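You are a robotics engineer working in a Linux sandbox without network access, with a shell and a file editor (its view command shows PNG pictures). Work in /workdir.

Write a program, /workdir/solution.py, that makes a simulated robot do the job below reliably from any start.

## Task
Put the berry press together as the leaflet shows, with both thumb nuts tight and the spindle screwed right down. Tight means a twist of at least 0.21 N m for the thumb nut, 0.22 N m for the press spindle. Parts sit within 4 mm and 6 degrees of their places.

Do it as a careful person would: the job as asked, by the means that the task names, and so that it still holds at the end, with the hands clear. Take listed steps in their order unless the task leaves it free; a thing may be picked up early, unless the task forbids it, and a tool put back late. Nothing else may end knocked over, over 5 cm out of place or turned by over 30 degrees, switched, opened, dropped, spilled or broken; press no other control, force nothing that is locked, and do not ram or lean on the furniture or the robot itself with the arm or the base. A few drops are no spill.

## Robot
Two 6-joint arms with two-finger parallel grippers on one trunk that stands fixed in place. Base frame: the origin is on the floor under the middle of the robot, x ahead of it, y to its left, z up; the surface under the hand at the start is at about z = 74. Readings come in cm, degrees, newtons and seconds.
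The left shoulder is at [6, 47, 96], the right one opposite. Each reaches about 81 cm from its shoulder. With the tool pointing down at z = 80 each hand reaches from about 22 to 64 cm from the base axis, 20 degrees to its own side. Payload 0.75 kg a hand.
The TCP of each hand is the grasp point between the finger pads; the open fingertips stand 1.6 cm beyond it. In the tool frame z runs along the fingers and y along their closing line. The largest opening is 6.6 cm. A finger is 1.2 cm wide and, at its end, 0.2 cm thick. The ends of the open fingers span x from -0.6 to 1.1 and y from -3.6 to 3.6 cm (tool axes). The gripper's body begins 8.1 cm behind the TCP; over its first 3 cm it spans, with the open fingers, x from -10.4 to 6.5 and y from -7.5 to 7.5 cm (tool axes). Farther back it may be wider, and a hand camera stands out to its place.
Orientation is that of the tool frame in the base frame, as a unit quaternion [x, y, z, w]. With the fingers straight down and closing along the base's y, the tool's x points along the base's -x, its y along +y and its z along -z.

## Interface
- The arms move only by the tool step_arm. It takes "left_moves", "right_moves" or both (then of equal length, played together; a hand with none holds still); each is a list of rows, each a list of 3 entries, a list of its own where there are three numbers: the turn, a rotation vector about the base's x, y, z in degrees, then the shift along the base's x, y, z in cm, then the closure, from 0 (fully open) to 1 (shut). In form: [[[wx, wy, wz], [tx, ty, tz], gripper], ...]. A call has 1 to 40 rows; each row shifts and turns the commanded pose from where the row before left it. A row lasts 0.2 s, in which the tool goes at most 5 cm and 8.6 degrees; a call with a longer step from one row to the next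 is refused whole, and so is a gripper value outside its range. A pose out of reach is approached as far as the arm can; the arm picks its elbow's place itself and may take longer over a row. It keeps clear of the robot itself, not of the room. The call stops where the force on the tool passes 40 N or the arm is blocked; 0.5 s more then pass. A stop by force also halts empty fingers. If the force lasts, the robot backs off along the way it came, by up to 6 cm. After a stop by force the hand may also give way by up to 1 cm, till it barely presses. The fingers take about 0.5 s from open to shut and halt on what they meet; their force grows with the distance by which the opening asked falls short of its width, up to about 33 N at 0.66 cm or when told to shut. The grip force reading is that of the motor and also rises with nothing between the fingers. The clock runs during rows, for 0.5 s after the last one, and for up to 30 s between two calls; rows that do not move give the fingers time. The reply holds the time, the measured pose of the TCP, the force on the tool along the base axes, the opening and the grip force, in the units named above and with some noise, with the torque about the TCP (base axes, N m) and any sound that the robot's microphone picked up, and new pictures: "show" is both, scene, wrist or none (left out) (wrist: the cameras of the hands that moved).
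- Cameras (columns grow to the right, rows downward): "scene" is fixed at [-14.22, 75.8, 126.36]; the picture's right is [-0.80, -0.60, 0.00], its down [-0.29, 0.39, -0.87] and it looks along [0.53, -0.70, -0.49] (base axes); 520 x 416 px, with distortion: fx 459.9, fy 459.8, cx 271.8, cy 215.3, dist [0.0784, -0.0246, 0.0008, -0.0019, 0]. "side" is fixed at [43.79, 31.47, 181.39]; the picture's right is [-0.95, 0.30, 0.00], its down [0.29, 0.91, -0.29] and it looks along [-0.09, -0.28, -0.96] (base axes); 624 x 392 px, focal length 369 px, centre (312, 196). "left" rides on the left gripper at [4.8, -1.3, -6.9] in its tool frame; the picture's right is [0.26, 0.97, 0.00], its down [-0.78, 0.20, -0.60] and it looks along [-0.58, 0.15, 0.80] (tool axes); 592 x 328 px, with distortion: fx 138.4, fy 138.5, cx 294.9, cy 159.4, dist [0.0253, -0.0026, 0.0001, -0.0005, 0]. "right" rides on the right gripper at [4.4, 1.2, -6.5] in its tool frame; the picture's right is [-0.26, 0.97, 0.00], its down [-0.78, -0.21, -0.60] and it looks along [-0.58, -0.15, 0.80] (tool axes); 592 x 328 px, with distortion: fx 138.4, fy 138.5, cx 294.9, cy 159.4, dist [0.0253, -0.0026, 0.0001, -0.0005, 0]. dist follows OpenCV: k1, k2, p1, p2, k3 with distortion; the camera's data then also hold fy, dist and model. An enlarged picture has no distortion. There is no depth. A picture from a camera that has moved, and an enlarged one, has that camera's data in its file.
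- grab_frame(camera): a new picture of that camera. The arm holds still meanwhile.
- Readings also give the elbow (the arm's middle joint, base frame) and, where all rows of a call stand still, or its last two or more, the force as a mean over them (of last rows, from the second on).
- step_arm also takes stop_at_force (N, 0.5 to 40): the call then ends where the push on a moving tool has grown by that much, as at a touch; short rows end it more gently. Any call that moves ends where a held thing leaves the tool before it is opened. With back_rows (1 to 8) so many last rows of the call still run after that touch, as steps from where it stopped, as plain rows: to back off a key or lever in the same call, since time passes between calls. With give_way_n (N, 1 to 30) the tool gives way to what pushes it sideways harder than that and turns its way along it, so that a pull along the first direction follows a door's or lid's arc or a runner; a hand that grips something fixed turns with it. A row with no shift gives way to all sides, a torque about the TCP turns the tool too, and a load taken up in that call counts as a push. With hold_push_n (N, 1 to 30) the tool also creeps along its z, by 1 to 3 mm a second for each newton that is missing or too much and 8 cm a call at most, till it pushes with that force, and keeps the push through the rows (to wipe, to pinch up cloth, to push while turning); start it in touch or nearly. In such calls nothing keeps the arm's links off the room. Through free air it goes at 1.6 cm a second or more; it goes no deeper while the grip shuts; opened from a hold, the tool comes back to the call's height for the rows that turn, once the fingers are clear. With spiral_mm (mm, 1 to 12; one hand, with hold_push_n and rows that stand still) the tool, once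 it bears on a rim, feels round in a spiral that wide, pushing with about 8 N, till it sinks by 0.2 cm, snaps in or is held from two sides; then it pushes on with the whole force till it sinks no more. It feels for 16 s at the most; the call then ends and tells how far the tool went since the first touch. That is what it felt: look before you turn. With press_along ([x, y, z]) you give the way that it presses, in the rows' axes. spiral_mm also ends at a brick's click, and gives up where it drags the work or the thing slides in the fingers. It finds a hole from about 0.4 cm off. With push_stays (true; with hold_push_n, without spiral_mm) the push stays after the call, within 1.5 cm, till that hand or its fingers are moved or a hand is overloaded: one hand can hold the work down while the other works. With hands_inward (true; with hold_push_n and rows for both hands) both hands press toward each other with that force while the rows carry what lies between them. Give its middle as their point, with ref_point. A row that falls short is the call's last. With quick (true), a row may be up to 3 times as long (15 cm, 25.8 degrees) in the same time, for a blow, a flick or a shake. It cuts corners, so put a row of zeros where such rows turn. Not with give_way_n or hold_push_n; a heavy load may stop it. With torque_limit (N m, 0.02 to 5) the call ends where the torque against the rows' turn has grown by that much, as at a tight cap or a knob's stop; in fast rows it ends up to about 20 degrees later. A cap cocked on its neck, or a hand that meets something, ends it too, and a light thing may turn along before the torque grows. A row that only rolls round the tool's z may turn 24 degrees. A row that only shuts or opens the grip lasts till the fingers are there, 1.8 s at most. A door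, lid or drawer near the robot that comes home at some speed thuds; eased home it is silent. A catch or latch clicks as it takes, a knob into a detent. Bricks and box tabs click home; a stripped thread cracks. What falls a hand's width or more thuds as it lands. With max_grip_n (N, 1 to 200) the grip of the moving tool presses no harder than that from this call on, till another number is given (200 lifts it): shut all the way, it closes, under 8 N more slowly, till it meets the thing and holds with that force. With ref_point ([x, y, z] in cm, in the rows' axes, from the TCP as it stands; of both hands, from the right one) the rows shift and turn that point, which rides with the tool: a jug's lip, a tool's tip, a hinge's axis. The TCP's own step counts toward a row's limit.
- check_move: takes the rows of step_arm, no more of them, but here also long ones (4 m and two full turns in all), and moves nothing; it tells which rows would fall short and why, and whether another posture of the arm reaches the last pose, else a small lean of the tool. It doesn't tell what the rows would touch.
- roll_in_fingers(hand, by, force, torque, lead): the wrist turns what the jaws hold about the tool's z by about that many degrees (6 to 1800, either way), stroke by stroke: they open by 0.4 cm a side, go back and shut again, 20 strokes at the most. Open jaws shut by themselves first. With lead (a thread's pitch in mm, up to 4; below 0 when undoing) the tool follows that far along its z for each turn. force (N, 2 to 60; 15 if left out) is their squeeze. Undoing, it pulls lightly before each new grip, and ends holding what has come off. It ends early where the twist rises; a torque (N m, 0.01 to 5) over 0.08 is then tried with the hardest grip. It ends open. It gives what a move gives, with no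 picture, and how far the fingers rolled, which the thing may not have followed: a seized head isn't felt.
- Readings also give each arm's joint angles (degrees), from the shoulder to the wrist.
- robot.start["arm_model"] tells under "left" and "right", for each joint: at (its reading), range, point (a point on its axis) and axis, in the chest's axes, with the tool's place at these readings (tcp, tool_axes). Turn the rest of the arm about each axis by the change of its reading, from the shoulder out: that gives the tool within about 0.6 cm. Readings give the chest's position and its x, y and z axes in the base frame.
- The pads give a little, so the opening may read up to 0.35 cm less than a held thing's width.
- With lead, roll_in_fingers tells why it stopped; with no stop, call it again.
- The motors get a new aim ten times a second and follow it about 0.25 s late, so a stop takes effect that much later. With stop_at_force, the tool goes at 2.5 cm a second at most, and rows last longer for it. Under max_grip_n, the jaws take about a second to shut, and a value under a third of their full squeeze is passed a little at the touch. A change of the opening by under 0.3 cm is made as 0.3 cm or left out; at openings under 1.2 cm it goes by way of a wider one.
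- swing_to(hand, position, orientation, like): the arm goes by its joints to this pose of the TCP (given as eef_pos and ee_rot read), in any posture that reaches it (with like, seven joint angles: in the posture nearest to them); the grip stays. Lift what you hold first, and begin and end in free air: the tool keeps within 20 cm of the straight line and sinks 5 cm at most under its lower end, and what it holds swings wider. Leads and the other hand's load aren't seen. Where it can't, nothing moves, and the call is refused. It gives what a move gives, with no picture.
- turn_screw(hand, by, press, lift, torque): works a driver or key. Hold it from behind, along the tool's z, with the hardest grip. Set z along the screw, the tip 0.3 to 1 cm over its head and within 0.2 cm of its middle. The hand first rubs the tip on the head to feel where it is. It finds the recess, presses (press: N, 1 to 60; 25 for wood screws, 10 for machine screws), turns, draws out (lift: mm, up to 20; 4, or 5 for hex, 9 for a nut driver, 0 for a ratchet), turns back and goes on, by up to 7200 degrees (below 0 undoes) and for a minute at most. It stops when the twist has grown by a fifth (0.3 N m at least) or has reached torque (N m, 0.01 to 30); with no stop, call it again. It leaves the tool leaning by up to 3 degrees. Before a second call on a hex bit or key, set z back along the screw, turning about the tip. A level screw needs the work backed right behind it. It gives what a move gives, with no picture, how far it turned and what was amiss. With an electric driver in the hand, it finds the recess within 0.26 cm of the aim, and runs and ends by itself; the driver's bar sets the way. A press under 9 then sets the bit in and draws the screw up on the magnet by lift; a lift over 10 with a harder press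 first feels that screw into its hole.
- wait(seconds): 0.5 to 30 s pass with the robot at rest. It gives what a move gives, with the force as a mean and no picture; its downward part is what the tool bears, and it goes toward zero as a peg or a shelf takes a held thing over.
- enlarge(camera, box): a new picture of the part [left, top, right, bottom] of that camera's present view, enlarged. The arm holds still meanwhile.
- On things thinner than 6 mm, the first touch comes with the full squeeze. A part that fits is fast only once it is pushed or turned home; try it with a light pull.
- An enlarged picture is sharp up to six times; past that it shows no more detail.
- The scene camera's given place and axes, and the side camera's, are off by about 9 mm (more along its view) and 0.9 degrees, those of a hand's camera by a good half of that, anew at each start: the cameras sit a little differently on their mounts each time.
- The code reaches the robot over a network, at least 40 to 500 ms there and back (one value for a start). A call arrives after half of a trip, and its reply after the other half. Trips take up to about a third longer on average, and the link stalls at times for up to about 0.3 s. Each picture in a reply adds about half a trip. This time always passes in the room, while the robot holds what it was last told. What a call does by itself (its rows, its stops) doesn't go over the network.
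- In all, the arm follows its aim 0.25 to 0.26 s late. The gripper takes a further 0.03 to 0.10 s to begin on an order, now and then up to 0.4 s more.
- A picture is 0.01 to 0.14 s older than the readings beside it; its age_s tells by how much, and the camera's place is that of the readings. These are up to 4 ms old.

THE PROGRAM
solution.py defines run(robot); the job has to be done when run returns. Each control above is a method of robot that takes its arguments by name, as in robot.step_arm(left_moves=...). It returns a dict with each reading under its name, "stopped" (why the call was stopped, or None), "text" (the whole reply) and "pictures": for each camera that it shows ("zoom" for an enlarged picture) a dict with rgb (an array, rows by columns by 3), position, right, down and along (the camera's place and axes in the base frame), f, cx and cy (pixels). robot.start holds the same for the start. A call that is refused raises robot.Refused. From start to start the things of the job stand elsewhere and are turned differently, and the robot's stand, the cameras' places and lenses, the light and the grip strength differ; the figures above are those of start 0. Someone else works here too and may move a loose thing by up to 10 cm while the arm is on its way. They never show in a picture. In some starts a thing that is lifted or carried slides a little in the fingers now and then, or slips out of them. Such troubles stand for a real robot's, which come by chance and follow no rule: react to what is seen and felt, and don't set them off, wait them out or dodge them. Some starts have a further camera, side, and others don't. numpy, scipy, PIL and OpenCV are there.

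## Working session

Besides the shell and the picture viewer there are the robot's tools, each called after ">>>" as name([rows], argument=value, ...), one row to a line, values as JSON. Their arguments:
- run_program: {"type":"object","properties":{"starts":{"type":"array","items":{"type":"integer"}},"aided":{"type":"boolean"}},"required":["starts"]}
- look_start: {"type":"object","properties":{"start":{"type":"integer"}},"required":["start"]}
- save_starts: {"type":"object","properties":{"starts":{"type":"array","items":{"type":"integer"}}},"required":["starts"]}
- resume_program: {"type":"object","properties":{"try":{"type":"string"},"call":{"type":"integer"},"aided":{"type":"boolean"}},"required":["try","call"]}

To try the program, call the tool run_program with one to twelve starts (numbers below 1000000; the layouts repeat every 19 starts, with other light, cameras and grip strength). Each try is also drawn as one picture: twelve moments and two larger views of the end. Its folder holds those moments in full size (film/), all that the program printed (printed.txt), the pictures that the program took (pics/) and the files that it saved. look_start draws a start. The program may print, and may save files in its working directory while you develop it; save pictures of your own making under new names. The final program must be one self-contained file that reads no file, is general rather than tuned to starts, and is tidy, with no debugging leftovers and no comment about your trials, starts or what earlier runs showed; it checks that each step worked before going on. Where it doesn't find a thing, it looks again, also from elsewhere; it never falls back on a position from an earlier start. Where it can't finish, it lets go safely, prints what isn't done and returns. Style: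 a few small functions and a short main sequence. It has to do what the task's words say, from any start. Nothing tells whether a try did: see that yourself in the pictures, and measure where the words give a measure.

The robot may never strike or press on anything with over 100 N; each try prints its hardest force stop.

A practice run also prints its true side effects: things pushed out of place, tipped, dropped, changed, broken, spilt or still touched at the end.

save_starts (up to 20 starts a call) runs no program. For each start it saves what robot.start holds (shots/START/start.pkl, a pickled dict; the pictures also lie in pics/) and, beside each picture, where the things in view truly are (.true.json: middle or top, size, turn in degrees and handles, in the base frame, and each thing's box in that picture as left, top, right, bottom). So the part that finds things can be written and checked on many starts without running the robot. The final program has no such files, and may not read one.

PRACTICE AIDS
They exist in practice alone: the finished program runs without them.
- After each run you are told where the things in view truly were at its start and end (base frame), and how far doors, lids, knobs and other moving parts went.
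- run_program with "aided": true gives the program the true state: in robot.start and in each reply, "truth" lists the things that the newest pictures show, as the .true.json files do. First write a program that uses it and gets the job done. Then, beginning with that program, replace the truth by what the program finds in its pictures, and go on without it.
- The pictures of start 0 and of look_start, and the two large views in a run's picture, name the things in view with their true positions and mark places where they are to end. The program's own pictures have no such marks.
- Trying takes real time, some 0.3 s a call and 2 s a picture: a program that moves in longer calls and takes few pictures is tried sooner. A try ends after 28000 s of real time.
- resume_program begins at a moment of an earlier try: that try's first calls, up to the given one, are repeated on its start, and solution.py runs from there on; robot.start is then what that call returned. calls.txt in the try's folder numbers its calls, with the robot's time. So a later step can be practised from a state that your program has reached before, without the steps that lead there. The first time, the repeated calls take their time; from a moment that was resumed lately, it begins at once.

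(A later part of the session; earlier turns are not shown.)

```bash
cd /workdir && cat dev/world.py
```

```text
from core import *


# ------------------------------------------------------------------ the press
# The world's frame has its origin on the board, where the middle of the press's base belongs.

BOARD_X, BOARD_Y, TABLE_Z = (-19, 11), (-39, 39), -1.2
RACK = [shift(-7.5 + 7 * i, 17 + 5.5 * j) @ rz(-90) for j in range(4) for i in range(2)]
POST_STANDS = [shift(7.5, 20), shift(7.5, 28)]
HOLDER = shift(5, -33)
RODS = [shift(y=8.6), shift(y=-8.6)]
ROD_TOP, BEAM_TOP = 16.4, 15


def base_solids():
    """The tray with its pockets, the rods on their blocks and the spout."""
    solids = [lathe('shade', [(7.09, 0.3), (7.09, 2.02)], n=32), lathe('blue', [(3.63, 1.9), (3.63, 2.03)])]
    solids += ring('blue', [(6.87, 0.3), (7.19, 0.3), (7.19, 2.51), (6.87, 2.51)], 32)
    solids += ring('steel', [(5.25, 2), (5.76, 2), (5.76, 3.81), (5.37, 3.81), (5.25, 3.56)])
    solids += ring('steel', [(3.33, 2), (3.75, 2), (3.75, 3.56), (3.63, 3.81), (3.33, 3.81)])
    c, s = np.cos(np.pi / 8), np.sin(np.pi / 8)
    wedge = [[(w / s, 0, z), (5.4, (w - 5.4 * s) / c, z), (5.4, (5.4 * s - w) / c, z)] for w, z in ((1.29, 2), (1.29, 3.56), (1.41, 3.81))]
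    solids += [Solid('steel', carry(rz(22.5 + 45 * k), wedge)) for k in range(8)]
    for rod in RODS:
        solids += [block('blue', [(2.14, 1.78, 0), (2.14, 1.78, 1.95)], rod), lathe('rod', [(0.39, 1.95), (0.39, 15.05)], rod, 16),
                   lathe('bright', [(0.39, 15.05), (0.39, 16.15), (0.3, ROD_TOP)], rod, 16)]
    return solids + [box('blue', (-9.97, -7.1), (-1.11, 1.11), (1.13, 2.07))]


def rack_solids():
    """The staves' racks and the spindle's holder."""
    return [lathe('oak', [(1.7, 0), (1.7, 3.2)], HOLDER), lathe('hole', [(0.7, 3.1), (0.7, 3.2003)], HOLDER),
            *(block('oak', [(1.3, 1.85, 0), (1.3, 1.85, 1.38)], slot) for slot in RACK),
            *(block('hole', [(0.75, 1.3, 1.3), (0.75, 1.3, 1.3803)], slot) for slot in RACK)]


STANDS = Model(rack_solids())
BOARD = Model([box('board', BOARD_X, BOARD_Y, (TABLE_Z, 0))])
TABLE = Model([box('table', (-150, 150), (-200, 200), (-3, TABLE_Z))])
PLATFORM = Model([box('dark', (-20, 18), (-60, 60), (77.5, 83.5))])  # the robot's own, in its base frame
PLATFORM_EDGE = grid([18], np.arange(-60, 60, 1.), [77.5, 83.5])
GROUND = [(TABLE, shift()), (BOARD, shift()), (STANDS, shift())]


def floor_at(points):
    """Height of the board or the table under these points."""
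    x, y = points[..., 0], points[..., 1]
    return np.where((x > BOARD_X[0]) & (x < BOARD_X[1]) & (np.abs(y) < BOARD_Y[1]), 0, TABLE_Z)


def relief(points, base):
    """Height of what a fallen part can lie on: the floor, a rack, or the tray and the pockets of the base at this pose."""
    away = norm(points[..., :2] - base[:2, 3], axis=-1)
    on_rack = np.any([(np.abs(points[..., :2] - slot[:2, 3]) < (1.8, 1.25)).all(-1) for slot in RACK], axis=0)
    return np.select([away < 3.3, away < 5.8, away < 7.2, on_rack], [2, 3.8, 2.5, 1.38], floor_at(points))


# ------------------------------------------------------------------ the gripper (tool axes)

PAD_X, TIP_Z, WIDEST = 0.3, 1.65, 6.6
BODY = [((-1.8, 2.3), (-7.5, 7.5), (-10.7, -8.1)), ((-2.9, 3.5), (-5, 5), (-10.7, -9.7)),  # rail and its plate,
        ((2.5, 6.3), (-2.6, 2.6), (-10.8, -6.6)), ((-10.4, 0), (-2.4, 2.4), (-15.5, -8.8)),  # the two cameras,
        ((-3, 3), (-3, 3), (-24, -10))]                                                    # the wrist
BODY_MODEL = Model([box('dark', *limits) for limits in BODY])
LIMB = Model([box('dark', (-5, 5), (-4, 4), (-5, 33))])


def finger(side):
    """Its end, and the rest."""
    rings = [[(x, side * y, z) for x, y in ((x0, inner), (x1, inner), (x1, outer), (x0, outer))] for x0, x1, inner, outer, z in
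             ((-0.2, 0.81, 0, 0.115, TIP_Z), (-1.98, 1.9, 0.49, 2.28, -3.52), (-2.6, 3.2, 0.6, 2.9, -5), (-2.4, 3, 0.6, 2.9, -8.1))]
    return Model([Solid('dark', rings[:2])]), Model([Solid('dark', rings[1:3]), Solid('dark', rings[2:])])


FINGERS = [(finger(side)[piece], side) for piece in (0, 1) for side in (1, -1)]


def gripper_room(points, opening):
    """About how far points (tool axes) are from the gripper; its body counts as 5 mm larger."""
    x, y, z = points[..., 0], np.abs(points[..., 1]), points[..., 2]
    back, out = np.minimum(TIP_Z - z, 6.5), y - opening / 2
    room = np.maximum(np.maximum(np.abs(z + 3.2) - 4.85, np.abs(x - PAD_X) - 0.6 - 0.2 * back - 0.02 * back ** 2), np.maximum(-out, out - 0.2 - 0.38 * back))
    for (x0, x1), (_, y1), (z0, z1) in BODY:
        room = np.minimum(room, np.maximum(np.maximum(np.maximum(x0 - x, x - x1), np.maximum(z0 - z, z - z1)), y - y1) - 0.5)
    return room


def open_room(points):
    """How far points are from the board, the table and the leaflet that leans behind them."""
    x, y, z = np.moveaxis(points, -1, 0)
    return np.minimum(z - floor_at(points), 13.5 + 0.55 * z + 2 * np.maximum(-26 - y, 0) - x)


def tool_room(tools, openings, cloud):
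    """The least distance from the gripper to its surroundings, for each tool pose."""
    openings = np.broadcast_to(openings, len(tools))
    tips = grid([-0.3, 0.9], [-0.5, 0.5], [TIP_Z]) * np.c_[np.ones(len(tools)), openings + 0.4, np.ones(len(tools))][:, None]
    room = np.minimum(open_room(carry(tools, tips)).min(1), open_room(carry(tools, BODY_MODEL.a[:, :3])).min(1) - 0.3)
    for i, (tool, opening) in enumerate(zip(tools, openings)):
        if room[i] > 0:
            points = (cloud - tool[:3, 3]) @ tool[:3, :3]
            near = points[(points[:, 2] < 3) & (np.abs(points[:, 1]) < 9)]
            room[i] = gripper_room(near, opening).min(initial=room[i])
    return room


# ------------------------------------------------------------------ the parts


class Spot:
    """Where a part is let go (on the base or in the world), how far it slides down to get there, and how little that is liked.

    turns: the ways in which it may be turned there, if these are more than its look-alikes."""

    def __init__(self, place, rise=0., cost=0., on=None, turns=None):
        self.place, self.rise, self.cost, self.on, self.turns = place, rise, cost, on, turns

    @property
    def pose(self):
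        return self.on.pose @ self.place if self.on else self.place


PLAY = 0.8  # the fingers open this much wider than what they take


class Kind:
    """A sort of part: its shape, how often it repeats in a turn, how it rests on a flat, and its grasps.

    rests: (turn, cost of putting it down so; None: never). holds: (frame whose y is the closing line, width, its distance past the TCP, cost)."""

    def __init__(self, name, weight, solids, repeats, rests, holds):
        self.name, self.weight, self.model, self.round = name, weight, Model(solids), repeats > 2
        inner = [(s.centre + 0.75 * (point - s.centre), s.stuff) for s in solids if s.stuff != 'hole' for point in Model([s]).cloud]
        self.samples, stuffs = map(np.array, zip(*(inner[int(k)] for k in np.linspace(0, len(inner) - 1, 60))))
        self.stuffs, self.stuff_of = np.unique(stuffs, return_inverse=True)
        self.foot = self.model.corners * [0.85, 0.85, 0] * (name in ('hoop', 'beam'))
        self.turns = rz(np.arange(repeats) * 360 / repeats)
        self.rests = [self.grounded(T) for T, _ in rests]
        self.parks = [(self.grounded(T), cost) for T, cost in rests if cost is not None]
        grasps = [(tool, width, cost) for frame, width, depth, cost in holds for tool in frame @ ry(np.arange(0, 360, 7.5)) @ shift(-PAD_X, 0, -depth)
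                  if gripper_room(carry(inv(tool), self.model.cloud), width + 0.3).min() > 0.1]
        self.grasps, self.widths, self.costs = map(np.array, zip(*grasps))

    def grounded(self, T):
        return shift(z=-carry(T, self.model.a)[:, 2].min()) @ T

    def nearest(self, pose, to):
        """Of the poses that look the same as `pose`, the one that is turned most like `to`."""
        if not self.round:
            alike = pose @ self.turns
            return alike[np.einsum('nij,ij->n', alike[:, :3, :3], to[:3, :3]).argmax()]
        return pose @ rz(heading(inv(pose) @ to))


def bore(radius, height, at=shift()):
    return lathe('hole', [(radius, -0.0003), (radius, height + 0.0003)], at, 16)


STAVE = Kind('stave', 0.2, [block('oak', [(0.7, 1.25, 0), (0.7, 1.25, 6.38)]), block('oak', [(0.38, 1.25, 6.38), (0.38, 1.25, 7.65), (0.13, 1.05, 8.2)])],
             2, [(shift(), 2), (rx(90), None), (ry(90), None)],
             [(shift(z=5.6) @ rz(90), 1.4, 0.8, 0), (shift(z=7.2) @ rz(90), 0.76, 1.0, 0.5), (shift(z=5.6), 2.5, 0.8, 0.3), (shift(z=7.0), 2.5, 1.0, 0.6),
              (shift(z=5.2), 2.5, 1.3, 4), (shift(z=3), 2.5, 1.3, 6), (shift(z=3) @ rz(90), 1.4, 1.0, 6)])
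HOOP = Kind('hoop', 0.5, ring('steel', [(4.94, 0), (5.47, 0), (5.47, 1.6), (4.94, 1.6)]) + [box('steel', (s * 5.4, s * 8.07), (-0.68, 0.68), (0, 1.6)) for s in (-1, 1)],
            2, [(shift(), 0)], [(shift(x, 0, 0.95), 1.36, 1.05, 0) for x in (-6.7, 6.7)])
RAM = Kind('ram', 0.6, [lathe('beech', [(2.85, 0), (3.19, 0.34), (3.19, 1.4)], n=32), lathe('beech', [(1.2, 1.4), (1.2, 9.5)])],
           24, [(shift(), 0), (ry(102), None)], [(shift(z=8.2), 2.4, 0.7, 0), (shift(z=6), 2.4, 0.7, 0.3)])
POST = Kind('post', 0.3, [lathe('oak', [(1.2, 0), (1.2, 11)]), bore(0.44, 11)],
            24, [(shift(), 0), (ry(90), None)], [(shift(z=z), 2.4, depth, cost) for z, depth, cost in ((9.5, 0.4, 0.3), (7.5, 0.4, 0), (5.5, 0.4, 0.1), (8, 1, 4), (4, 1, 4))])
BEAM = Kind('beam', 4.6, [box('blue', (-1.6, 1.6), (-10.2, 10.2), (0, 2)), bore(0.65, 2)] + [bore(0.47, 2, rod) for rod in RODS],
            2, [(shift(), 0), (ry(90), None)],
            [(shift(0, y, 1.1) @ rz(90), 3.2, 0.9, (y / 2) ** 2) for y in span(4, 2)] + [(shift(z=1.5) @ rz(90), 3.2, 1.05, 2)]
            + [(shift(x, 0, 1) @ rx(90), 2, 0.9, 0) for x in (-0.7, 0.7)])
NUT = Kind('nut', 0.2, [lathe('brass', [(0.78, 0), (0.78, 0.5)]), lathe('brass', [(1.42, 0.5), (1.42, 1.6)]), bore(0.4, 1.6)],
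           24, [(shift(), 0), (ry(90), 3), (ry(180), None)], [(shift(z=1.05), 2.84, 1.0, 0), (shift(z=0.85), 2.84, 1.2, 6)])
SPINDLE = Kind('spindle', 0.5, [rounded('beech', 3.2, 0.79, 5.2, 7, 0.33), lathe('mirror', [(1.1, 3.05), (1.1, 5.2)]),
                           lathe('bright', [(0.3, 0), (0.59, 0.68), (0.59, 3.05)], n=16)],
               2, [(rx(90), 1)], [(shift(z=6.2), 1.5, 0.95, 0), (shift(z=3.6) @ rz(90), 2.2, 0.9, 0.3)]
               + [(shift(x, 0, 6.1) @ rx(90), 1.8, 1.1, 1) for x in (-2.5, 2.5)])

BASE = Kind('base', 0, base_solids(), 1, [],  # it is pulled by the outer wall of a pocket, and pushed at its rim with empty fingers
            [(rz(way) @ shift(5.45, 0, 3.1) @ ry(tilt) @ rz(flip), 0.6 + tilt / 50, 0.95, tilt / 15) for way, tilt, flip in grid([135, 180, 225], [0, 15], [-90, 90])]
            + [(rz(way) @ shift(8.3, 0, 1.2) @ rz(spin) @ rx(tilt), 0, TIP_Z, abs(np.sin(np.radians(spin))))
               for way, spin, tilt in grid([130, 145, 215, 230], range(0, 360, 45), [-25, 0, 25])])

SEATS = {  # on the base, in the leaflet's order: poses, and how far the part slides down
    STAVE: ([rz(45 * k) @ shift(4.5, 0, 2) for k in range(8)], 1.8),
    HOOP: ([shift(z=8.38)], 1.8),
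    RAM: ([shift(z=2)], 8.2),
    POST: ([rod @ shift(z=2) for rod in RODS], ROD_TOP - 2),
    BEAM: ([shift(z=BEAM_TOP - 2)], ROD_TOP - BEAM_TOP + 2),
    NUT: ([rod @ shift(z=ROD_TOP - 0.6) for rod in RODS], 0.6),
    SPINDLE: ([shift(z=BEAM_TOP - 2)], 2)}
THREADS = {NUT: (0.15, BEAM_TOP), SPINDLE: (0.175, BEAM_TOP - 3)}  # the pitch, and the height at which the part is tight
ANY_WAY = rz(np.arange(0, 360, 15))
SOCKETS = {STAVE: [Spot(slot, 1.4) for slot in RACK], SPINDLE: [Spot(HOLDER @ shift(z=0.15), 3.05, turns=ANY_WAY)]}


class Part:
    """doubt: the covariance of a step in the part's own axes. stray: the step by which a running fit has moved it.

    seat: its spot in the press, once it is there."""

    def __init__(self, kind, pose, doubt):
        self.kind, self.pose, self.doubt, self.stray, self.seat = kind, pose, 0, np.zeros(6), None
        self.loosen(doubt)

    def loosen(self, doubt):
        told = np.r_[np.ones(5), not self.kind.round]
        self.doubt = (self.doubt + doubt) * np.outer(told, told)

    @property
    def middle(self):
        return carry(self.pose, self.kind.model.middle)

    @property
    def corners(self):
        return carry(self.pose, self.kind.model.corners)

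    @property
    def cloud(self):
        return carry(self.pose, self.kind.model.cloud)

    @property
    def as_it_is(self):
        """How it would rest on a flat if it kept its present turn."""
        return self.kind.grounded(shift(*-self.pose[:3, 3]) @ self.pose)

    @property
    def sunk(self):
        """How deep it would be in the board or the table."""
        return np.sort(floor_at(self.cloud) - self.cloud[:, 2])[-3]

    def strayed_from(self, pose):
        return norm(self.corners - carry(pose, self.kind.model.corners), axis=1).max()

    def depth_in(self, spots):
        """How far the part reaches into one of these spots."""
        feet = [(self.pose[:3, 3] - spot.pose[:3, 3], spot.rise) for spot in spots if lean(self.pose) < 25]
        return max([0] + [rise - z for (x, y, z), rise in feet if np.hypot(x, y) < 1.2])
```

```bash
cd /workdir && cat dev/plan.py
```

```text
from arm import *


# ------------------------------------------------------------------ planning

RNG = np.random.default_rng(0)
Hop = namedtuple('Hop', 'part hand grasp width source spot turn')
Hop.__doc__ = """One pick and place: the tool's pose in the part's axes, the spots from and to which it goes, and how the part is turned there."""


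def way_out(kind, tools):
    """The way on which open fingers leave a part: as nearly up as their closing line allows, but straight back from under the spindle's handle."""
    closing = tools[..., :3, 1]
    return -tools[..., :3, 2] if kind is SPINDLE else unit(UP - closing * closing[..., 2:])


def backed(kind, tools, distance):
    result = tools.copy()
    result[..., :3, 3] += way_out(kind, tools) * np.asarray(distance)[..., None]
    return result


def hover_height(kind, pose, tools):
    """How far the fingers have to back off to be clear of the part."""
    tips, way = tools[..., :3, 3] + TIP_Z * tools[..., :3, 2], way_out(kind, tools)
    return np.clip((way @ carry(pose, kind.model.cloud).T).max(-1) - (way * tips).sum(-1) + 1.5, 2.7, 8)


def levelled(kind, pose):
    """A round part's pose, spun so that its y is level."""
    side = np.cross(UP, pose[:3, 2])
    if not kind.round or norm(side) < 0.03:
        return pose
    x, y, _ = side @ pose[:3, :3]
    return pose @ rz(np.degrees(np.arctan2(-x, y)))


def in_sight(hand, tools, points):
    """The share of these points that the hand's camera has in the band between its fingers and the picture's top."""
    x, y, z = np.moveaxis(carry(inv(tools), points) - hand.mount[:3, 3], -1, 0)
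    return ((x > -0.45 * z) & (x < 0.24 * z) & (np.abs(y) < 1.5 * z)).mean(-1)


def grasp_costs(hand, kind, spot, cloud):
    """For every grasp of a part on this spot (only the present one, if it is held): its cost, and how the part is best turned for it."""
    pose, rise, turns = spot.pose, spot.rise, kind.turns if spot.turns is None else spot.turns
    grasps, widths = (inv(hand.hold)[None], np.array([hand.hop.width])) if hand.load else (kind.grasps, kind.widths)
    tools = pose @ turns @ grasps[:, None]
    costs = hand.strain(tools) + (np.abs(tools[..., 2, 1]) / 0.5) ** 2
    some = np.nonzero(costs < 14)
    tools, opening = tools[some], widths[some[0]] + PLAY
    stages = [tools, backed(kind, tools, 1.2), backed(kind, tools, hover_height(kind, pose, tools)), shift(z=rise / 2 + 0.7) @ tools, shift(z=rise + 1.5) @ tools]
    cost = np.max([costs[some]] + [hand.strain(stage) for stage in (stages[2], stages[4])], axis=0)
    if spot.on:
        cost += 2 * np.maximum(1 - in_sight(hand, stages[4], carry(spot.on.pose, BASE.samples)) / 0.35, 0) ** 2
    cloud = cloud[norm(cloud - pose[:3, 3], axis=1) < 25 + rise + norm(kind.model.high[:2])]
    room = np.where(cost < 16, 2., 0)
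    for k, stage in enumerate(stages):
        free = room > 0.1
        room[free] = np.min([room[free], tool_room(stage[free], opening[free], cloud), hand.own_room(stage[free], opening[free])], axis=0)
    costs = np.full(costs.shape, np.inf)
    costs[some] = np.where(room > 0.1, cost + (0.3 / np.maximum(room, 0.1)) ** 2, np.inf)
    return costs.min(1), turns[costs.argmin(1)]


def free_places(bench, kind, rest, cloud, cost=0):
    """Spots on the board or the table, handy and clear of all else, for a part that is put down like this."""
    around, spots = cKDTree(cloud[cloud[:, 2] > -0.5, :2]), []
    places = grid(np.arange(-22, 9, 2), np.arange(-48, 49, 2))
    places = np.c_[places, floor_at(places)]
    for yaw in [0] if kind.round and rest[2, 2] > 0.99 else range(0, 180 if rest[2, 2] > 0.99 else 360, 30):
        points = places[:, None] + carry(rz(yaw) @ rest, kind.model.cloud[::1 + len(kind.model.cloud) // 60])
        free = (np.ptp(floor_at(points * [[[[0.96]]], [[[1.04]]]]), axis=(0, 2)) == 0) & (np.abs(points[..., 0] + 7) < 17.5).all(1)
        free &= around.query(points[..., :2], distance_upper_bound=2.5)[0].min(1) > 2.5
        for handy in carry(bench.stand, [(32, y, 75) for y in (0, 0, 0, 25, -25)]):
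            if free.any():
                place = places[free][(norm(places - handy, axis=1) - 3 * places[:, 2])[free].argmin()]
                free &= norm(places - place, axis=1) > 7
                spots.append(Spot(shift(*place) @ rz(yaw) @ rest, cost=cost - place[2]))
    return spots


def parking(bench, part, cloud):
    """Other spots where a part can be put down, to be taken again otherwise or by the other hand."""
    kind = part.kind
    spots = [spot for spot in SOCKETS.get(kind, []) if norm(cloud - carry(spot.pose, [0, 0, 5.5]), axis=1).min() > 1.6]
    fallen = [(part.as_it_is, 5)] if kind in (STAVE, POST, RAM) and lean(part.pose) > 60 else []
    for rest, cost in kind.parks + fallen:
        spots += free_places(bench, kind, rest, cloud, cost)
    return [spot for spot in spots if spot.turns is not None or part.strayed_from(kind.nearest(spot.pose, part.pose)) > 1.5]


def filling_order(bench, kind):
    """The seats of this kind, ordered so that the ones that are filled first hinder the others least."""
    def cost(seat):
        filled = np.vstack([cloud] + [carry(other.pose, kind.model.cloud) for other in seats if other is not seat])
        return min(min(grasp_costs(hand, kind, seat, filled)[0] + kind.costs) for hand in bench.hands)

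    seats, cloud, order = list(bench.seats[kind]), bench.cloud(*bench.loose(kind)), []
    while seats:
        order.insert(0, min(seats, key=cost))
        seats.remove(order[0])
    return order


def way_in(bench):
    """How the base gets to where one arm reaches all of it from above: straight toward the robot, then slantwise.

    Returns the two stops, the parts that lie in the way, and the level points that the base sweeps."""
    def swept(corner, end):
        low = BASE.model.cloud[BASE.model.cloud[:, 2] < 2.1][::2, :2]
        return cKDTree((np.vstack([np.linspace((0, 0), corner, 8), np.linspace(corner, end, 6)])[:, None] + low).reshape(-1, 2))

    def blocks(points):
        return way.query(points[:, :2], distance_upper_bound=1.5)[0].min() < 1.5

    straight, aside = grid(np.arange(0, 14, 0.5), span(10, 0.5)).T
    corners, ends, options = np.c_[-straight, 0 * aside], np.c_[-straight - np.abs(aside), aside], []
    reach = np.array([norm(ends - carry(hand.stand, hand.shoulder)[:2], axis=1) for hand in bench.hands])
    costs = (np.maximum(reach - 53, 0) ** 2 + [[0], [2]]).min(0) + 0.25 * norm(ends, axis=1) + (straight > 0) / 2
    for k in np.argsort(np.where(ends[:, 0] > -14.2, costs, np.inf)):
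        if options and costs[k] > min(options)[0]:
            break
        way = swept(corners[k], ends[k])
        if not blocks(STANDS.cloud):
            options.append((costs[k] + 2 * sum(blocks(part.cloud) for part in bench.loose()), k))
    k = min(options)[1]
    way = swept(corners[k], ends[k])
    return [corners[k], ends[k]], [part for part in bench.loose() if blocks(part.cloud)], way.data


def plan(bench, parts, goals, whim=0, dislike=0):
    """The first hop of the cheapest chain of hops that brings one of the parts to one of the goals, or None.

    whim: how much chance is added to the costs, so that a second try goes another way. dislike: a further cost for each grasp."""
    def add(spot, cloud):
        spots.append(spot)
        tables.append([grasp_costs(hand, kind, spot, cloud) for hand in bench.hands])

    kind, spots, tables = parts[0].kind, [], []
    cloud = bench.cloud(*bench.riders(parts[0])) if len(parts) == 1 else bench.cloud()
    for part in parts:
        add(Spot(levelled(kind, part.pose), part.depth_in(SOCKETS.get(kind, []) + goals), np.inf), bench.cloud(part))
    ends = [np.inf] * len(parts) + [0] * len(goals)
    for batch in (lambda: goals), (lambda: parking(bench, parts[0], cloud)):
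        for spot in batch():
            add(spot, cloud)
        costs = np.array([[table[0] for table in pair] for pair in tables])
        costs += whim * RNG.random(costs.shape)
        hops = costs[:, None] + costs + kind.costs + dislike + np.array([spot.cost + 4 for spot in spots])[:, None, None]
        cheapest, onward = hops.min((2, 3)), np.r_[ends, np.full(len(spots) - len(ends), np.inf)]
        for _ in range(2):
            onward[len(ends):] = (cheapest + onward).min(1)[len(ends):]
        totals = cheapest[:len(parts)] + onward
        if totals.min() < 10:
            break
    if np.isfinite(totals.min()):
        source, to = np.unravel_index(totals.argmin(), totals.shape)
        h, g = np.unravel_index(hops[source, to].argmin(), hops.shape[2:])
        part, taken, put = parts[source], tables[source][h][1][g], tables[to][h][1][g]
        grasp = inv(part.pose) @ spots[source].pose @ taken @ kind.grasps[g]
        return Hop(part, bench.hands[h], grasp, kind.widths[g], Spot(part.pose, spots[source].rise), spots[to], put @ kind.grasps[g] @ inv(grasp))


def plan_onward(bench, hop, spots):
    """The hop carried on to the best of these spots, with the part as it now lies in the fingers; None if no spot will do."""
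    options = [(*grasp_costs(hop.hand, hop.part.kind, spot, bench.cloud(hop.part)), spot) for spot in spots]
    costs, turns, spot = min(options, key=lambda option: option[0][0] + option[2].cost, default=([np.inf], None, None))
    return hop._replace(grasp=inv(hop.hand.hold), spot=spot, turn=turns[0]) if np.isfinite(costs[0]) else None


def plan_slide(bench, place, whim):
    """A hop that takes the base up to 5 cm nearer to a place, and that way.

    It goes along the line through the base's middle and the fingers; the arm is stiffest where that line meets its shoulder."""
    base, way = bench.base, np.r_[place - bench.base.pose[:2, 3], 0]
    tools = base.pose @ BASE.grasps
    outward = unit((carry(tools, [[PAD_X, 0, 1]])[:, 0] - base.pose[:3, 3]) * [1, 1, 0])
    forward, pushing = outward * np.sign(BASE.widths - 0.1)[:, None], BASE.widths == 0
    in_line = np.array([outward @ unit((carry(hand.stand, hand.shoulder) - base.middle) * [1, 1, 0]) for hand in bench.hands])
    ahead, steep = forward @ unit(way), np.maximum((tools[:, :3, 2] * outward).sum(1) + 0.45, 0)
    dislike = np.where(ahead > 0.5, 30 * (1 - ahead) + pushing * (200 * (1 - in_line) + 25 * steep), np.inf)
    hop = plan(bench, [base], [Spot(shift(*unit(way) * min(norm(way), 5)) @ base.pose)], whim, dislike)
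    if not hop:
        return None, way
    forward = forward[np.abs(BASE.grasps - hop.grasp).sum((1, 2)).argmin()]
    return hop, forward * min(forward @ way + (hop.width == 0), 5)


def plan_stroke(bench, part):
    """A hop that only takes hold of a part on its thread, and how many degrees clockwise it can be turned in that hold."""
    kind, cloud, options = part.kind, bench.cloud(part), []
    pose = shift(*part.pose[:3, 3]) @ rz(heading(part.pose))
    for hand in bench.hands:
        for g in np.flatnonzero((lean(kind.grasps) > 141) & (kind.costs == 0)):
            tools = pose @ rz(np.arange(0, -720, -15)) @ kind.grasps[g]
            costs = np.maximum(hand.strain(tools), hand.strain(backed(kind, tools, 3)))
            costs[np.tile(tool_room(tools[:24], kind.widths[g] + PLAY, cloud) < 0.2, 2)] = np.inf
            smooth = np.abs(np.diff(hand.joints_for(tools), axis=0)).max(1) < 40
            for first in range(0, 24, 24 // len(kind.turns)):
                steps = min(np.argmin(np.r_[(np.isfinite(costs[1:]) & smooth)[first:], False]), 18)
                worth = steps - (180 - lean(kind.grasps[g])) / 4 - costs[first:first + steps + 1].max() / 2
                options.append((worth, len(options), 15 * steps, Hop(part, hand, inv(pose) @ tools[first], kind.widths[g], Spot(part.pose), None, None)))
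    worth, _, angle, hop = max(options)
    return (hop, angle) if np.isfinite(worth) and angle else (None, 0)


def clearance(hand, tools, cloud):
    """How much room (5 at the most) the gripper and its load have at these poses."""
    free = tool_room(tools, max(hand.opening, WIDEST * (1 - hand.closure)), cloud)
    if hand.load:
        points = carry(tools @ hand.hold, hand.load.kind.model.cloud[::2])
        free = np.minimum(free, np.minimum(cKDTree(cloud).query(points, distance_upper_bound=5)[0], open_room(points)).min(1))
    return np.minimum(free, 5)


def route(hand, goal, cloud):
    """Joint readings for a way through free air to these: straight up as far as is needed, across and down; slowly where it is narrow."""
    def raised(joints, level):
        tool = hand.tool_at(joints)
        rises = np.arange(1, min(level - carry(tool, lowest)[:, 2].min(), 22), 1.2)
        return np.vstack([joints, *(hand.joints_for(shift(z=rise) @ tool, min(joints[2], 33)) for rise in rises)])

    tried, lowest = [], carry(hand.hold, hand.load.kind.model.corners) if hand.load else [[0, 0, TIP_Z]]
    for level in (0, 5, 8, 12, 16, 21, 26):
        stops = np.vstack([raised(hand.read, level), raised(goal, level)[::-1]])
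        path = np.vstack([hand.read] + [np.linspace(a, b, 2 + int(norm((b - a) / [1.5, 1.5, 2.5, 5, 4, 6])))[1:] for a, b in zip(stops, stops[1:])])
        tools = hand.tool_at(path)
        steps, free = gap(tools[:-1], tools[1:]), clearance(hand, tools, cloud)
        aside = np.r_[0, np.cumsum(norm(steps * [1, 1, 0.2, 0.1, 0.1, 0.1], axis=1))]
        wanted = np.minimum(np.minimum(free[0] + 0.3 * aside, free[-1] + 0.3 * (aside[-1] - aside)) - 0.3, 2.5)
        tried.append((max((wanted - free).max(), 0) + level / 100, len(tried), path, steps, free))
        if (free >= wanted).all():
            break
    _, _, path, steps, free = min(tried)
    lengths = np.maximum(norm(steps[:, :3], axis=1), norm(steps[:, 3:], axis=1) / 2) + 1e-6
    done = np.cumsum(lengths) - lengths / 2
    paces = np.minimum(np.clip(0.5 + free[1:], 1, 4), np.sqrt(0.2 + 1.5 * np.minimum(done, lengths.sum() - done)))
    rows = np.r_[0, np.cumsum(lengths / paces)]
    marks = np.linspace(0, rows[-1], 3 + int(rows[-1]))[1:]
    return np.transpose([np.interp(marks, rows, joint) for joint in path.T])


def viewpoint(hand, target, distance, cloud, slant=0):
    """A tool pose at which the hand's camera has the target in clear view, about `slant` degrees from above."""
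    way, tilt, roll, extra = grid(np.arange(0, 360, 15), np.arange(0, 76, 7.5), np.arange(0, 360, 30), [0, 4, 8, 14]).T
    tools = shift(*target) @ rz(way) @ ry(180 - tilt) @ rz(roll) @ motion(np.outer(distance + extra, [0, 0, -1, 0, 0, 0])) @ ry(8) @ shift(*-hand.mount[:3, 3])
    costs = hand.strain(tools) + ((tilt - slant) / 20) ** 2 + extra / 4 + (norm(hand.joints_for(tools) - hand.read, axis=1) / 120) ** 2
    order = np.argsort(costs)[:min(300, np.isfinite(costs).sum())]
    free = order[tool_room(tools[order], WIDEST, cloud) > 3]
    return tools[free[0]] if len(free) else None
```

```bash
cd /workdir && cat dev/see.py
```

```text
from plan import *
from scipy.linalg import block_diag


# ------------------------------------------------------------------ seeing

def best_step(sights, frame, slopes, doubt, rounds=4, count=1500):
    """Searches, from coarse to fine, for the errors that bring edges onto the pictures'. sights: pairs of a view and edges.

    The edges move by `slopes @ errors` in the frame's axes; `doubt` is the errors' covariance."""
    root = np.linalg.cholesky(doubt + 1e-9 * np.eye(len(doubt)))
    sights = [(view, Edges(*(x[::1 + len(edges.point) // 250] for x in edges))) for view, edges in sights if len(edges.point) >= 8]
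    sways = [norm(view.pull(edges.point, view.across(edges.point, edges.along), frame) @ slopes @ root, axis=1).mean() for view, edges in sights]
    pool, size = np.zeros((1, len(doubt))), 1.3
    for _ in range(rounds if sights else 0):
        draws = np.vstack([pool, pool[RNG.integers(len(pool), size=count)] + size * RNG.standard_normal((count, len(doubt)))])
        steps = draws @ (slopes @ root).T
        moves = frame @ motion(steps) @ inv(frame)
        scores = sum(view.rate(edges, moves, max(2, 2 ** round(np.log2(0.5 * size * sway + 1e-9)))) * min(len(edges.point), 60)
                     for (view, edges), sway in zip(sights, sways))
        seen = np.linalg.pinv(slopes @ root, 1e-3) @ steps.T
        pool = seen.T[np.argsort(-scores * np.exp(-(seen ** 2).sum(0) / 150))[:25]]
        size *= 0.45
    return root @ pool[0]


TINTS = dict(  # log (red / green), log (blue / green) and log green, each less the board's
    floor=[(0, 0, 0), (0, 0, -0.5), (-0.41, 0.04, 0.25), (-0.41, 0.04, -0.3), (-0.14, 0.01, -0.1), (-0.28, 0.03, 0), (-0.2, 0.15, -1.2)],
    blue=[(-0.38, 0.31, 0.2), (-0.3, 0.25, -0.4)], steel=[(-0.23, 0.18, 0.6), (-0.17, 0.13, 0.1), (-0.12, 0.09, -0.3)],
    beech=[(-0.2, -0.02, 0.7), (-0.1, -0.08, 0.55), (-0.02, -0.13, 0.25), (0.03, -0.18, -0.1)],
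    oak=[(0.1, -0.29, -0.1), (0.06, -0.22, 0.3), (0, -0.15, 0.5), (0.03, -0.22, 0.6), (-0.08, -0.09, 0.72)],
    brass=[(-0.25, -0.1, 0.8), (-0.23, -0.2, 0.7), (-0.15, -0.38, 0.6), (0, -0.55, 0.3), (0.05, -0.6, -0.2)])
TINTS['bright'] = TINTS['mirror'] = TINTS['steel']
TILTS = np.array([shift()] + [turn(axis, sign * angle) for angle in (12, 25, 40, 55) for sign in (1, -1) for axis in (0, 1)])


def tints(rgb):
    red, green, blue = np.moveaxis(np.log(np.clip(rgb, 0, 255) + 5), -1, 0)
    return np.stack([red - green, blue - green, green], -1)


def dropped(kind, turns, places, base):
    """Poses with these turns that have the part's middle over these places and touch what is below, and whether that is uneven."""
    poses = turns.copy()
    poses[:, :3, 3] = np.c_[places, np.zeros(len(places))] - turns[:, :3, :3] @ kind.model.middle
    points = carry(poses, kind.model.cloud[::1 + len(kind.model.cloud) // 80])
    below = relief(points, base)
    poses[:, 2, 3] += (below - points[..., 2]).max(1)
    return poses, np.ptp(below, axis=1) > 0


def distinct(kind, poses, scores, count, apart):
    """Indices of the best poses that differ from each other."""
    order, chosen = np.argsort(-scores)[:3000], []
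    corners = carry(poses[order], kind.model.corners)
    while len(order) and len(chosen) < count:
        chosen.append(order[0])
        far = norm(corners - corners[0], axis=2).max(1) > apart
        order, corners = order[far], corners[far]
    return np.array(chosen, int)


def guesses(kind, view, likeness, base):
    """Resting poses at which a part would cover pixels that look like it, each with the share of such pixels."""
    def alike(points, every=1):
        u, v = np.moveaxis(np.clip(view.project(points) + 1.5, 0, view.size + 1).astype(int), -1, 0)
        return padded[kind.stuff_of[::every], v, u].mean(-1)

    def cover(poses):
        return alike(carry(poses, kind.samples))

    padded = np.pad(likeness, ((0, 0), (1, 1), (1, 1)), constant_values=0.2)
    places, found = grid(np.arange(-25, 15, 0.6), np.arange(-48, 48, 0.6)), []
    ground = np.c_[places, relief(places, base)]
    for rest in kind.rests:
        poses = []
        for T in rz(np.arange(0, 1 if kind.round and abs(rest[2, 2]) > 0.99 else 360, 10)) @ rest:
            marks = (kind.samples[::7] - kind.model.middle) @ T[:3, :3].T + carry(rest, kind.model.middle) * UP
            likely = np.argsort(-alike(ground[:, None] + marks, 7))[:30]
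            poses.append(dropped(kind, np.tile(T, (30, 1, 1)), places[likely], base)[0])
        poses = np.concatenate(poses)
        poses = poses[distinct(kind, poses, cover(poses), 12 // len(kind.rests) + 2, 1.5)]
        which, tilt, x, y = grid(range(len(poses)), range(len(TILTS)), span(0.8, 0.4), span(0.8, 0.4)).T
        which, tilt = which.astype(int), tilt.astype(int)
        poses, on_edge = dropped(kind, TILTS[tilt] @ poses[which], carry(poses, [kind.model.middle])[which, 0, :2] + np.c_[x, y], base)
        scores = cover(poses) * np.where(tilt == 0, 1, np.where(on_edge, 0.97, 0.8))
        best = scores.reshape(-1, 25).argmax(1) + np.arange(0, len(poses), 25)
        found += [(scores[k], poses[k]) for k in best[distinct(kind, poses[best], scores[best], 72 // len(kind.rests), 0.3)]]
    for spot in SOCKETS.get(kind, []):
        found += [(1.6 * cover(T), T) for T in spot.pose @ (kind.turns if spot.turns is None else spot.turns)]
    return [(score, pose) for score, pose in found if score > 0.45]


def resting_doubt(kind, pose, sideways=0.4):
    """The doubt of a part that was just found: small in height and tilt where it lies flat on one level."""
    floors = floor_at(carry(pose, kind.model.cloud))
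    flat = min(norm(rest[2, :3] - pose[2, :3]) for rest in kind.rests) < 0.02 and np.ptp(floors) == 0
    return spread((sideways, sideways, 0.1 if flat else 0.3), (1.5, 1.5, 6) if flat else 7, inv(pose) @ shift(*carry(pose, kind.model.middle)))


def sliding(far):
    """The doubt of a thing that may have slid about that far."""
    return spread((far, far, 0), (0, 0, 7 * far))


def standing_parts():
    """The base, and the staves and posts in their stands."""
    return [Part(BASE, shift(), sliding(0.1)), *(Part(STAVE, slot, spread((0.04, 0.04, 0.01), 0.7)) for slot in RACK), *(Part(POST, stand, sliding(0.2)) for stand in POST_STANDS)]


def find_board(picture, table_height=74):
    """The pose of the robot's base frame in the world's, from a fixed camera."""
    view, tried = View(picture), []
    scene = GROUND + [(part.kind.model, part.pose) for part in standing_parts()]
    for x, y, yaw in grid([35, 47, 59], [-16, -4, 8], [-15, 0, 15]):
        board = shift(x, y, table_height - TABLE_Z) @ rz(yaw)
        view.pose = inv(board) @ view.read
        edges = view.outline(scene, range(1, len(scene)), 12)
        steps = grid(span(7, 1), span(7, 1), [0], [0], [0], [-5, 0, 5])
        scores = view.rate(edges, motion(steps), 8)
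        tried += [(scores[k], board @ motion(steps[k])) for k in np.argsort(-scores)[:2]]
    found = []
    for _, board in sorted(tried, key=lambda t: -t[0])[:6]:
        view.pose = inv(board) @ view.read
        edges = view.outline(scene, range(1, len(scene)))
        move = motion(best_step([(view, edges)], shift(), np.eye(6), spread(1, (0.5, 0.5, 2))))
        found.append((view.rate(edges, move[None], 2)[0], board @ move))
    board = max(found, key=lambda t: t[0])[1]
    return inv(shift(*board[:2, 3], table_height - TABLE_Z) @ rz(heading(board)))


class Bench:
    """All that is believed about the hands and the parts."""

    def __init__(self, robot):
        base = find_board(robot.start['pictures']['scene'])
        self.hands, self.parts = [Hand(robot, side, base) for side in ('left', 'right')], standing_parts()
        self.troubles = Mishap, robot.Refused
        self.base, self.eye, self.lost, self.lookouts, self.mishaps = self.parts[0], Eye(robot, base), [], [], 0
        self.seats = {kind: [Spot(place, rise, on=self.base, turns=ANY_WAY if kind is SPINDLE else None) for place in places] for kind, (places, rise) in SEATS.items()}

    @property
    def stand(self):
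        return sum(hand.stand for hand in self.hands) / 2

    def scene(self, view):
        """The ground, the parts and what the picture can show of the robot, as they stood for it."""
        def fingers(tool, opening):
            return [(model, tool @ shift(y=side * opening / 2)) for model, side in FINGERS]

        platform = [(PLATFORM, self.stand)]
        if view.source is self.eye:
            view.pose = self.eye.pose
            arms = [piece for hand in self.hands for piece in fingers(hand.pose, hand.opening) + hand.limbs()]
            return GROUND + [(part.kind.model, part.pose) for part in self.parts] + arms + platform
        hand = view.source
        tool, view.pose = hand.tool_at(view.joints), hand.camera_at(view.joints)
        return GROUND + [(part.kind.model, tool @ hand.hold if part is hand.load else part.pose) for part in self.parts] + fingers(tool, view.opening) + platform

    def index(self, part):
        return len(GROUND) + self.parts.index(part)

    def landmarks(self, *without):
        """The board, its stands and the parts that lie still."""
        return [1, 2] + [self.index(part) for part in self.parts if part not in (*without, *(hand.load for hand in self.hands))]

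    def loose(self, kind=None):
        """The parts (of one kind) that aren't in the press yet."""
        return [part for part in self.parts[1:] if not part.seat and kind in (None, part.kind)]

    def riders(self, part):
        """A part with what is seated on it."""
        return [other for other in self.parts if other is part or other.seat and other.seat.on is part]

    def fingertips(self):
        return len(GROUND) + len(self.parts) + np.arange(2)

    def adjust(self, thing, step):
        thing.stray = thing.stray + step
        if thing in self.hands:
            thing.errors = thing.errors + step
        elif thing is self.eye:
            thing.pose = thing.pose @ motion(step)
        else:
            move = thing.pose @ motion(step) @ inv(thing.pose)
            for part in self.riders(thing):
                part.pose = move @ part.pose
        for hand in self.hands:
            if hand.load is thing:
                hand.hold = hand.hold @ motion(step)
            hand.carry_load()

    def equations(self, view, wanted, things, reach):
        """For each edge point: how it moves with the things' steps, how far it is off (both in units of its noise), and a weight."""
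        edges = view.outline(self.scene(view), wanted)
        if not len(edges.point):
            return np.zeros((0, sum(len(thing.stray) for thing in things) + 2))
        sharpness = view.f[0] / norm(edges.point - view.pose[:3, 3], axis=1)
        across, miss, weight = view.match(edges, round(reach * np.clip(0.1 * np.median(sharpness), 1, 3)))
        columns = []
        for thing in things:
            if thing in self.hands:
                carried = np.isin(edges.thing, [*self.fingertips(), thing.load and self.index(thing.load)])[:, None]
                columns.append(carried * view.pull(edges.point, across, thing.pose) @ thing.slopes(thing.tool_at)
                               - (thing is view.source) * view.pull(edges.point, across, view.pose) @ thing.slopes(thing.camera_at))
            elif thing is self.eye:
                columns.append(-view.pull(edges.point, across, view.pose) * (thing is view.source))
            else:
                columns.append(np.isin(edges.thing, [*map(self.index, self.riders(thing))])[:, None] * view.pull(edges.point, across, thing.pose))
        noise = np.hypot(0.35, np.where(edges.thing == 1, 0.3, 0.025) * sharpness)  # the board's edge shows as several lines
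        found, expected = np.bincount(edges.thing, weight)[edges.thing], np.bincount(edges.thing)[edges.thing]
        return np.c_[np.c_[np.hstack(columns), miss] / noise[:, None], weight / (1 + found / 40) * np.clip(5 * found / expected - 0.5, 0, 1)]

    def refine(self, views, wanted, things, reaches=(4, 3, 2)):
        """Least squares: adjusts the things till the wanted edges lie on the pictures'. Returns the doubts that remain."""
        prior = inv(block_diag(*(thing.doubt + 1e-8 * np.eye(len(thing.stray)) for thing in things)))
        ends = np.cumsum([len(thing.stray) for thing in things])
        blocks = [slice(end - len(thing.stray), end) for thing, end in zip(things, ends)]
        for reach in reaches:
            rows = np.vstack([self.equations(view, wanted, things, reach) for view in views])
            J, miss, step = rows[:, :-2], rows[:, -2], np.zeros(len(prior))
            for width in (reach, 2, 1.5, 1.5):
                weight = rows[:, -1] / (1 + ((miss - J @ step) / (1.5 * width)) ** 2) ** 2
                certainty = prior + J.T * weight @ J
                step = np.linalg.solve(certainty, J.T * weight @ miss - prior @ np.concatenate([thing.stray for thing in things]))
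            for thing, block in zip(things, blocks):
                self.adjust(thing, step[block])
        doubt = inv(certainty)
        return [doubt[block, block] for block in blocks]

    def settle(self, views, wanted, things, reaches=(4, 3, 2)):
        """Refines, and takes the outcome as what is believed from now on."""
        for thing, doubt in zip(things, self.refine(views, wanted, things, reaches)):
            thing.doubt, thing.stray = doubt, 0 * thing.stray

    def support(self, view, wanted):
        """The share of these things' edges that the picture bears out."""
        edges = view.outline(self.scene(view), wanted, 3)
        if not len(edges.point):
            return 0.
        across, miss, weight = view.match(edges, 4)
        tolerance = np.hypot(0.7, 0.06 * view.f[0] / norm(edges.point - view.pose[:3, 3], axis=1))
        return float(np.minimum(2 * weight, 1) * np.exp(-0.5 * (miss / tolerance) ** 2) @ balance(across) * len(miss) / (len(miss) + 8))

    def calibrate(self, views):
        """Finds how the camera sits on its hand, from the outlines of the fingers."""
        hand, view = views[0].source, views[0]
        edges = view.outline(self.scene(view), self.fingertips(), 3)
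        self.adjust(hand, np.r_[np.zeros(9), best_step([(view, edges)], view.pose, -np.eye(6), hand.doubt[9:, 9:])])
        self.settle(views, self.fingertips(), [hand], (4, 3, 2, 2))
        return min(self.support(view, self.fingertips()) for view in views)

    def set_eye(self):
        """Finds the fixed camera's pose."""
        view, wanted = self.eye.picture(BOARD.corners), self.landmarks()
        self.adjust(self.eye, best_step([(view, view.outline(self.scene(view), wanted))], view.pose, -np.eye(6), self.eye.doubt, 6))
        self.refine([view], wanted, [self.eye])
        views = [view] + [self.eye.picture(points) for points in (self.base.corners, np.vstack([part.corners for part in self.parts[1:11]]))]
        self.settle(views, wanted, [self.eye, *self.parts], (5, 3, 2, 2))
        return self.support(views[1], [self.index(self.base)])

    def pin(self, thing, views, wanted, widenings, enough):
        """Searches for a hand's errors or a part's pose; casts wider, by one more doubt after the other, till the support is enough."""
        def restore(states):
            for other, state in zip(things, states):
                vars(other).update(state)

        things, tried = self.hands + self.parts, []
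        start, doubt = [dict(vars(other)) for other in things], thing.doubt + 1e-8 * np.eye(len(thing.stray))
        for more in [0, *widenings]:
            restore(start)
            thing.doubt = doubt + more
            sights = [(view, view.outline(self.scene(view), wanted)) for view in views]
            frame, slopes = (views[0].pose, -thing.slopes(thing.camera_at)) if thing in self.hands else (thing.pose, np.eye(6))
            self.adjust(thing, best_step(sights, frame, slopes, thing.doubt, *((6, 2500) if tried or np.trace(doubt) > 150 else (3, 600))))
            self.refine(views, wanted, [thing])
            counts = np.minimum([len(edges.point) for _, edges in sights], 60)
            supports = np.array([self.support(view, wanted) for view in views]) * (thing in self.hands or np.clip(1.3 - thing.sunk, 0, 1))
            support = counts @ supports / max(counts.sum(), 1)
            tried.append((support - min(thing.stray @ np.linalg.solve(doubt, thing.stray) / 300, 0.15), support, [dict(vars(other)) for other in things]))
            if counts.sum() < 50 or tried[-1][0] > enough and (supports > 0.8 * enough)[counts > 40].all():
                break
        _, support, states = max(tried, key=lambda t: t[0])
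        restore(states if support > 0.25 else start)
        return support

    def likeness(self, view, kind):
        """How much each pixel looks like each stuff of this kind of part; it counts little on known things and far from the board."""
        width, height = view.size // 4
        rays = view.rays(4 * grid(range(height), range(width))[:, ::-1] + 1.5)
        which = cast(self.scene(view), view.pose[:3, 3], rays)[2].reshape(height, width)
        x, y, _ = (view.pose[:3, 3] + rays * (1 - view.pose[2, 3]) / np.minimum(rays[:, 2:], -0.01)).T
        far, on_base = ((np.abs(x + 5) > 23) | (np.abs(y) > 52)).reshape(height, width), which == self.index(self.base)
        taken, on_base = (cv2.resize(np.float32(mask), tuple(view.size)) > 0.3 for mask in (far | (which > 1) & ~on_base, on_base))
        tint = tints(view.rgb)
        if view.f[0] == view.source.lens.f[0] and (which == 1).sum() > 60:
            view.source.board_tint = np.median(cv2.resize(tint, (width, height))[which == 1], axis=0)
        tint = np.float32((tint - view.source.board_tint) * [1, 1, 0.15])
        apart = {name: np.min([norm(tint - np.float32([r, b, 0.15 * g]), axis=2) for r, b, g in shades], axis=0) for name, shades in TINTS.items()}
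        nearest = np.min(list(apart.values()), axis=0)
        likes = (np.clip(0.5 + (apart['floor'] - apart[stuff]) / 0.08, 0, 1) * np.clip(1.5 - (apart[stuff] - nearest) / 0.06, 0, 1) for stuff in kind.stuffs)
        masks = (taken | on_base & (stuff not in ('oak', 'beech', 'brass')) for stuff in kind.stuffs)
        return np.array([cv2.GaussianBlur(np.where(mask, 0.2, like), (0, 0), view.f[0] / 150) for mask, like in zip(masks, likes)])

    def try_pose(self, views, kind, pose):
        """A part fitted from this pose on, and how well the pictures bear it out."""
        part = Part(kind, pose, resting_doubt(kind, pose))
        self.parts.append(part)
        support, part.stray = self.pin(part, views, [self.index(part)], [], 1), np.zeros(6)
        return support, self.parts.pop()

    def identify(self, views, kind):
        """The best fit of a part of this kind to what no known thing accounts for in the first picture."""
        def promise(guess):
            cover, pose = guess
            return cover * views[0].rate(views[0].outline(GROUND + [(kind.model, pose)], [len(GROUND)], 6), nudges, 4).max()

        nudges = motion(grid(*[span(0.4, 0.2)] * 3, [0], [0], [0]))
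        best = sorted(guesses(kind, views[0], self.likeness(views[0], kind), self.base.pose), key=promise)[-8:]
        fits = [(cover, *self.try_pose(views, kind, pose)) for cover, pose in best]
        return max(((support * min(cover + 0.2, 1), part) for cover, support, part in fits), key=lambda fit: fit[0], default=(0, None))

    def cloud(self, *without):
        """Points on all that stands in the way, with the front edge of the robot's own platform."""
        return np.vstack([STANDS.cloud, carry(self.stand, PLATFORM_EDGE)] + [part.cloud for part in self.parts if part not in without])

    def look(self, hand, part=None, also=np.zeros((0, 3))):
        """Corrects the hand and the parts from a wide picture and enlarged ones of a part; tells how well that part is borne out."""
        views, press = [hand.picture()], self.riders(self.base)
        shaky = self.base.doubt[0, 0] > 0.3 ** 2
        self.bearing = self.pin(hand, views, self.landmarks(part, *press * bool(shaky)), [hand.first_doubt * (k / 6) ** 2 for k in range(1, 7)], 0.4)
        if part:
            views += [camera.picture(np.vstack([part.corners, also])) for camera in (hand, self.eye)]
        if shaky or self.support(views[0], [self.index(self.base)]) < 0.3:
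            self.pin(self.base, views, [*map(self.index, press)], [sliding(1), sliding(4)], 0.4)
        if part not in (None, self.base):
            self.pin(part, views[1:], [self.index(part)], [8 * part.doubt, 35 * part.doubt], 0.5)
        for other in self.parts:
            other.loosen(sliding(0.01))
        self.settle(views, self.landmarks(part) + ([self.index(part)] if part else []), [hand, self.eye, *self.parts])
        return max(self.support(view, [self.index(part)]) for view in views[1:]) if part else views[0]

    def search(self, hand, kinds):
        """Looks for a part of each of these kinds that isn't known yet."""
        def close_ups(part):
            return [camera.picture(part.middle + 1.3 * (part.corners - part.middle)) for camera in (hand, self.eye)]

        wide = self.look(hand)
        for kind in kinds:
            last = next((part for part in self.lost if part.kind is kind), None)
            fits = [(0.4, None)]
            if last and wide.inside(wide.project(last.corners)).all():
                support, part = self.try_pose(close_ups(last), kind, last.pose)
                fits.append((support - 0.1, part))
            if fits[-1][0] < 0.6:
                quality, part = self.identify([wide], kind)
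                fits += [self.identify(close_ups(part), kind)] if quality > 0.3 else []
            _, part = max(fits, key=lambda fit: fit[0])
            if part:
                self.parts.append(part)
                self.lost = [other for other in self.lost if other is not last]
```

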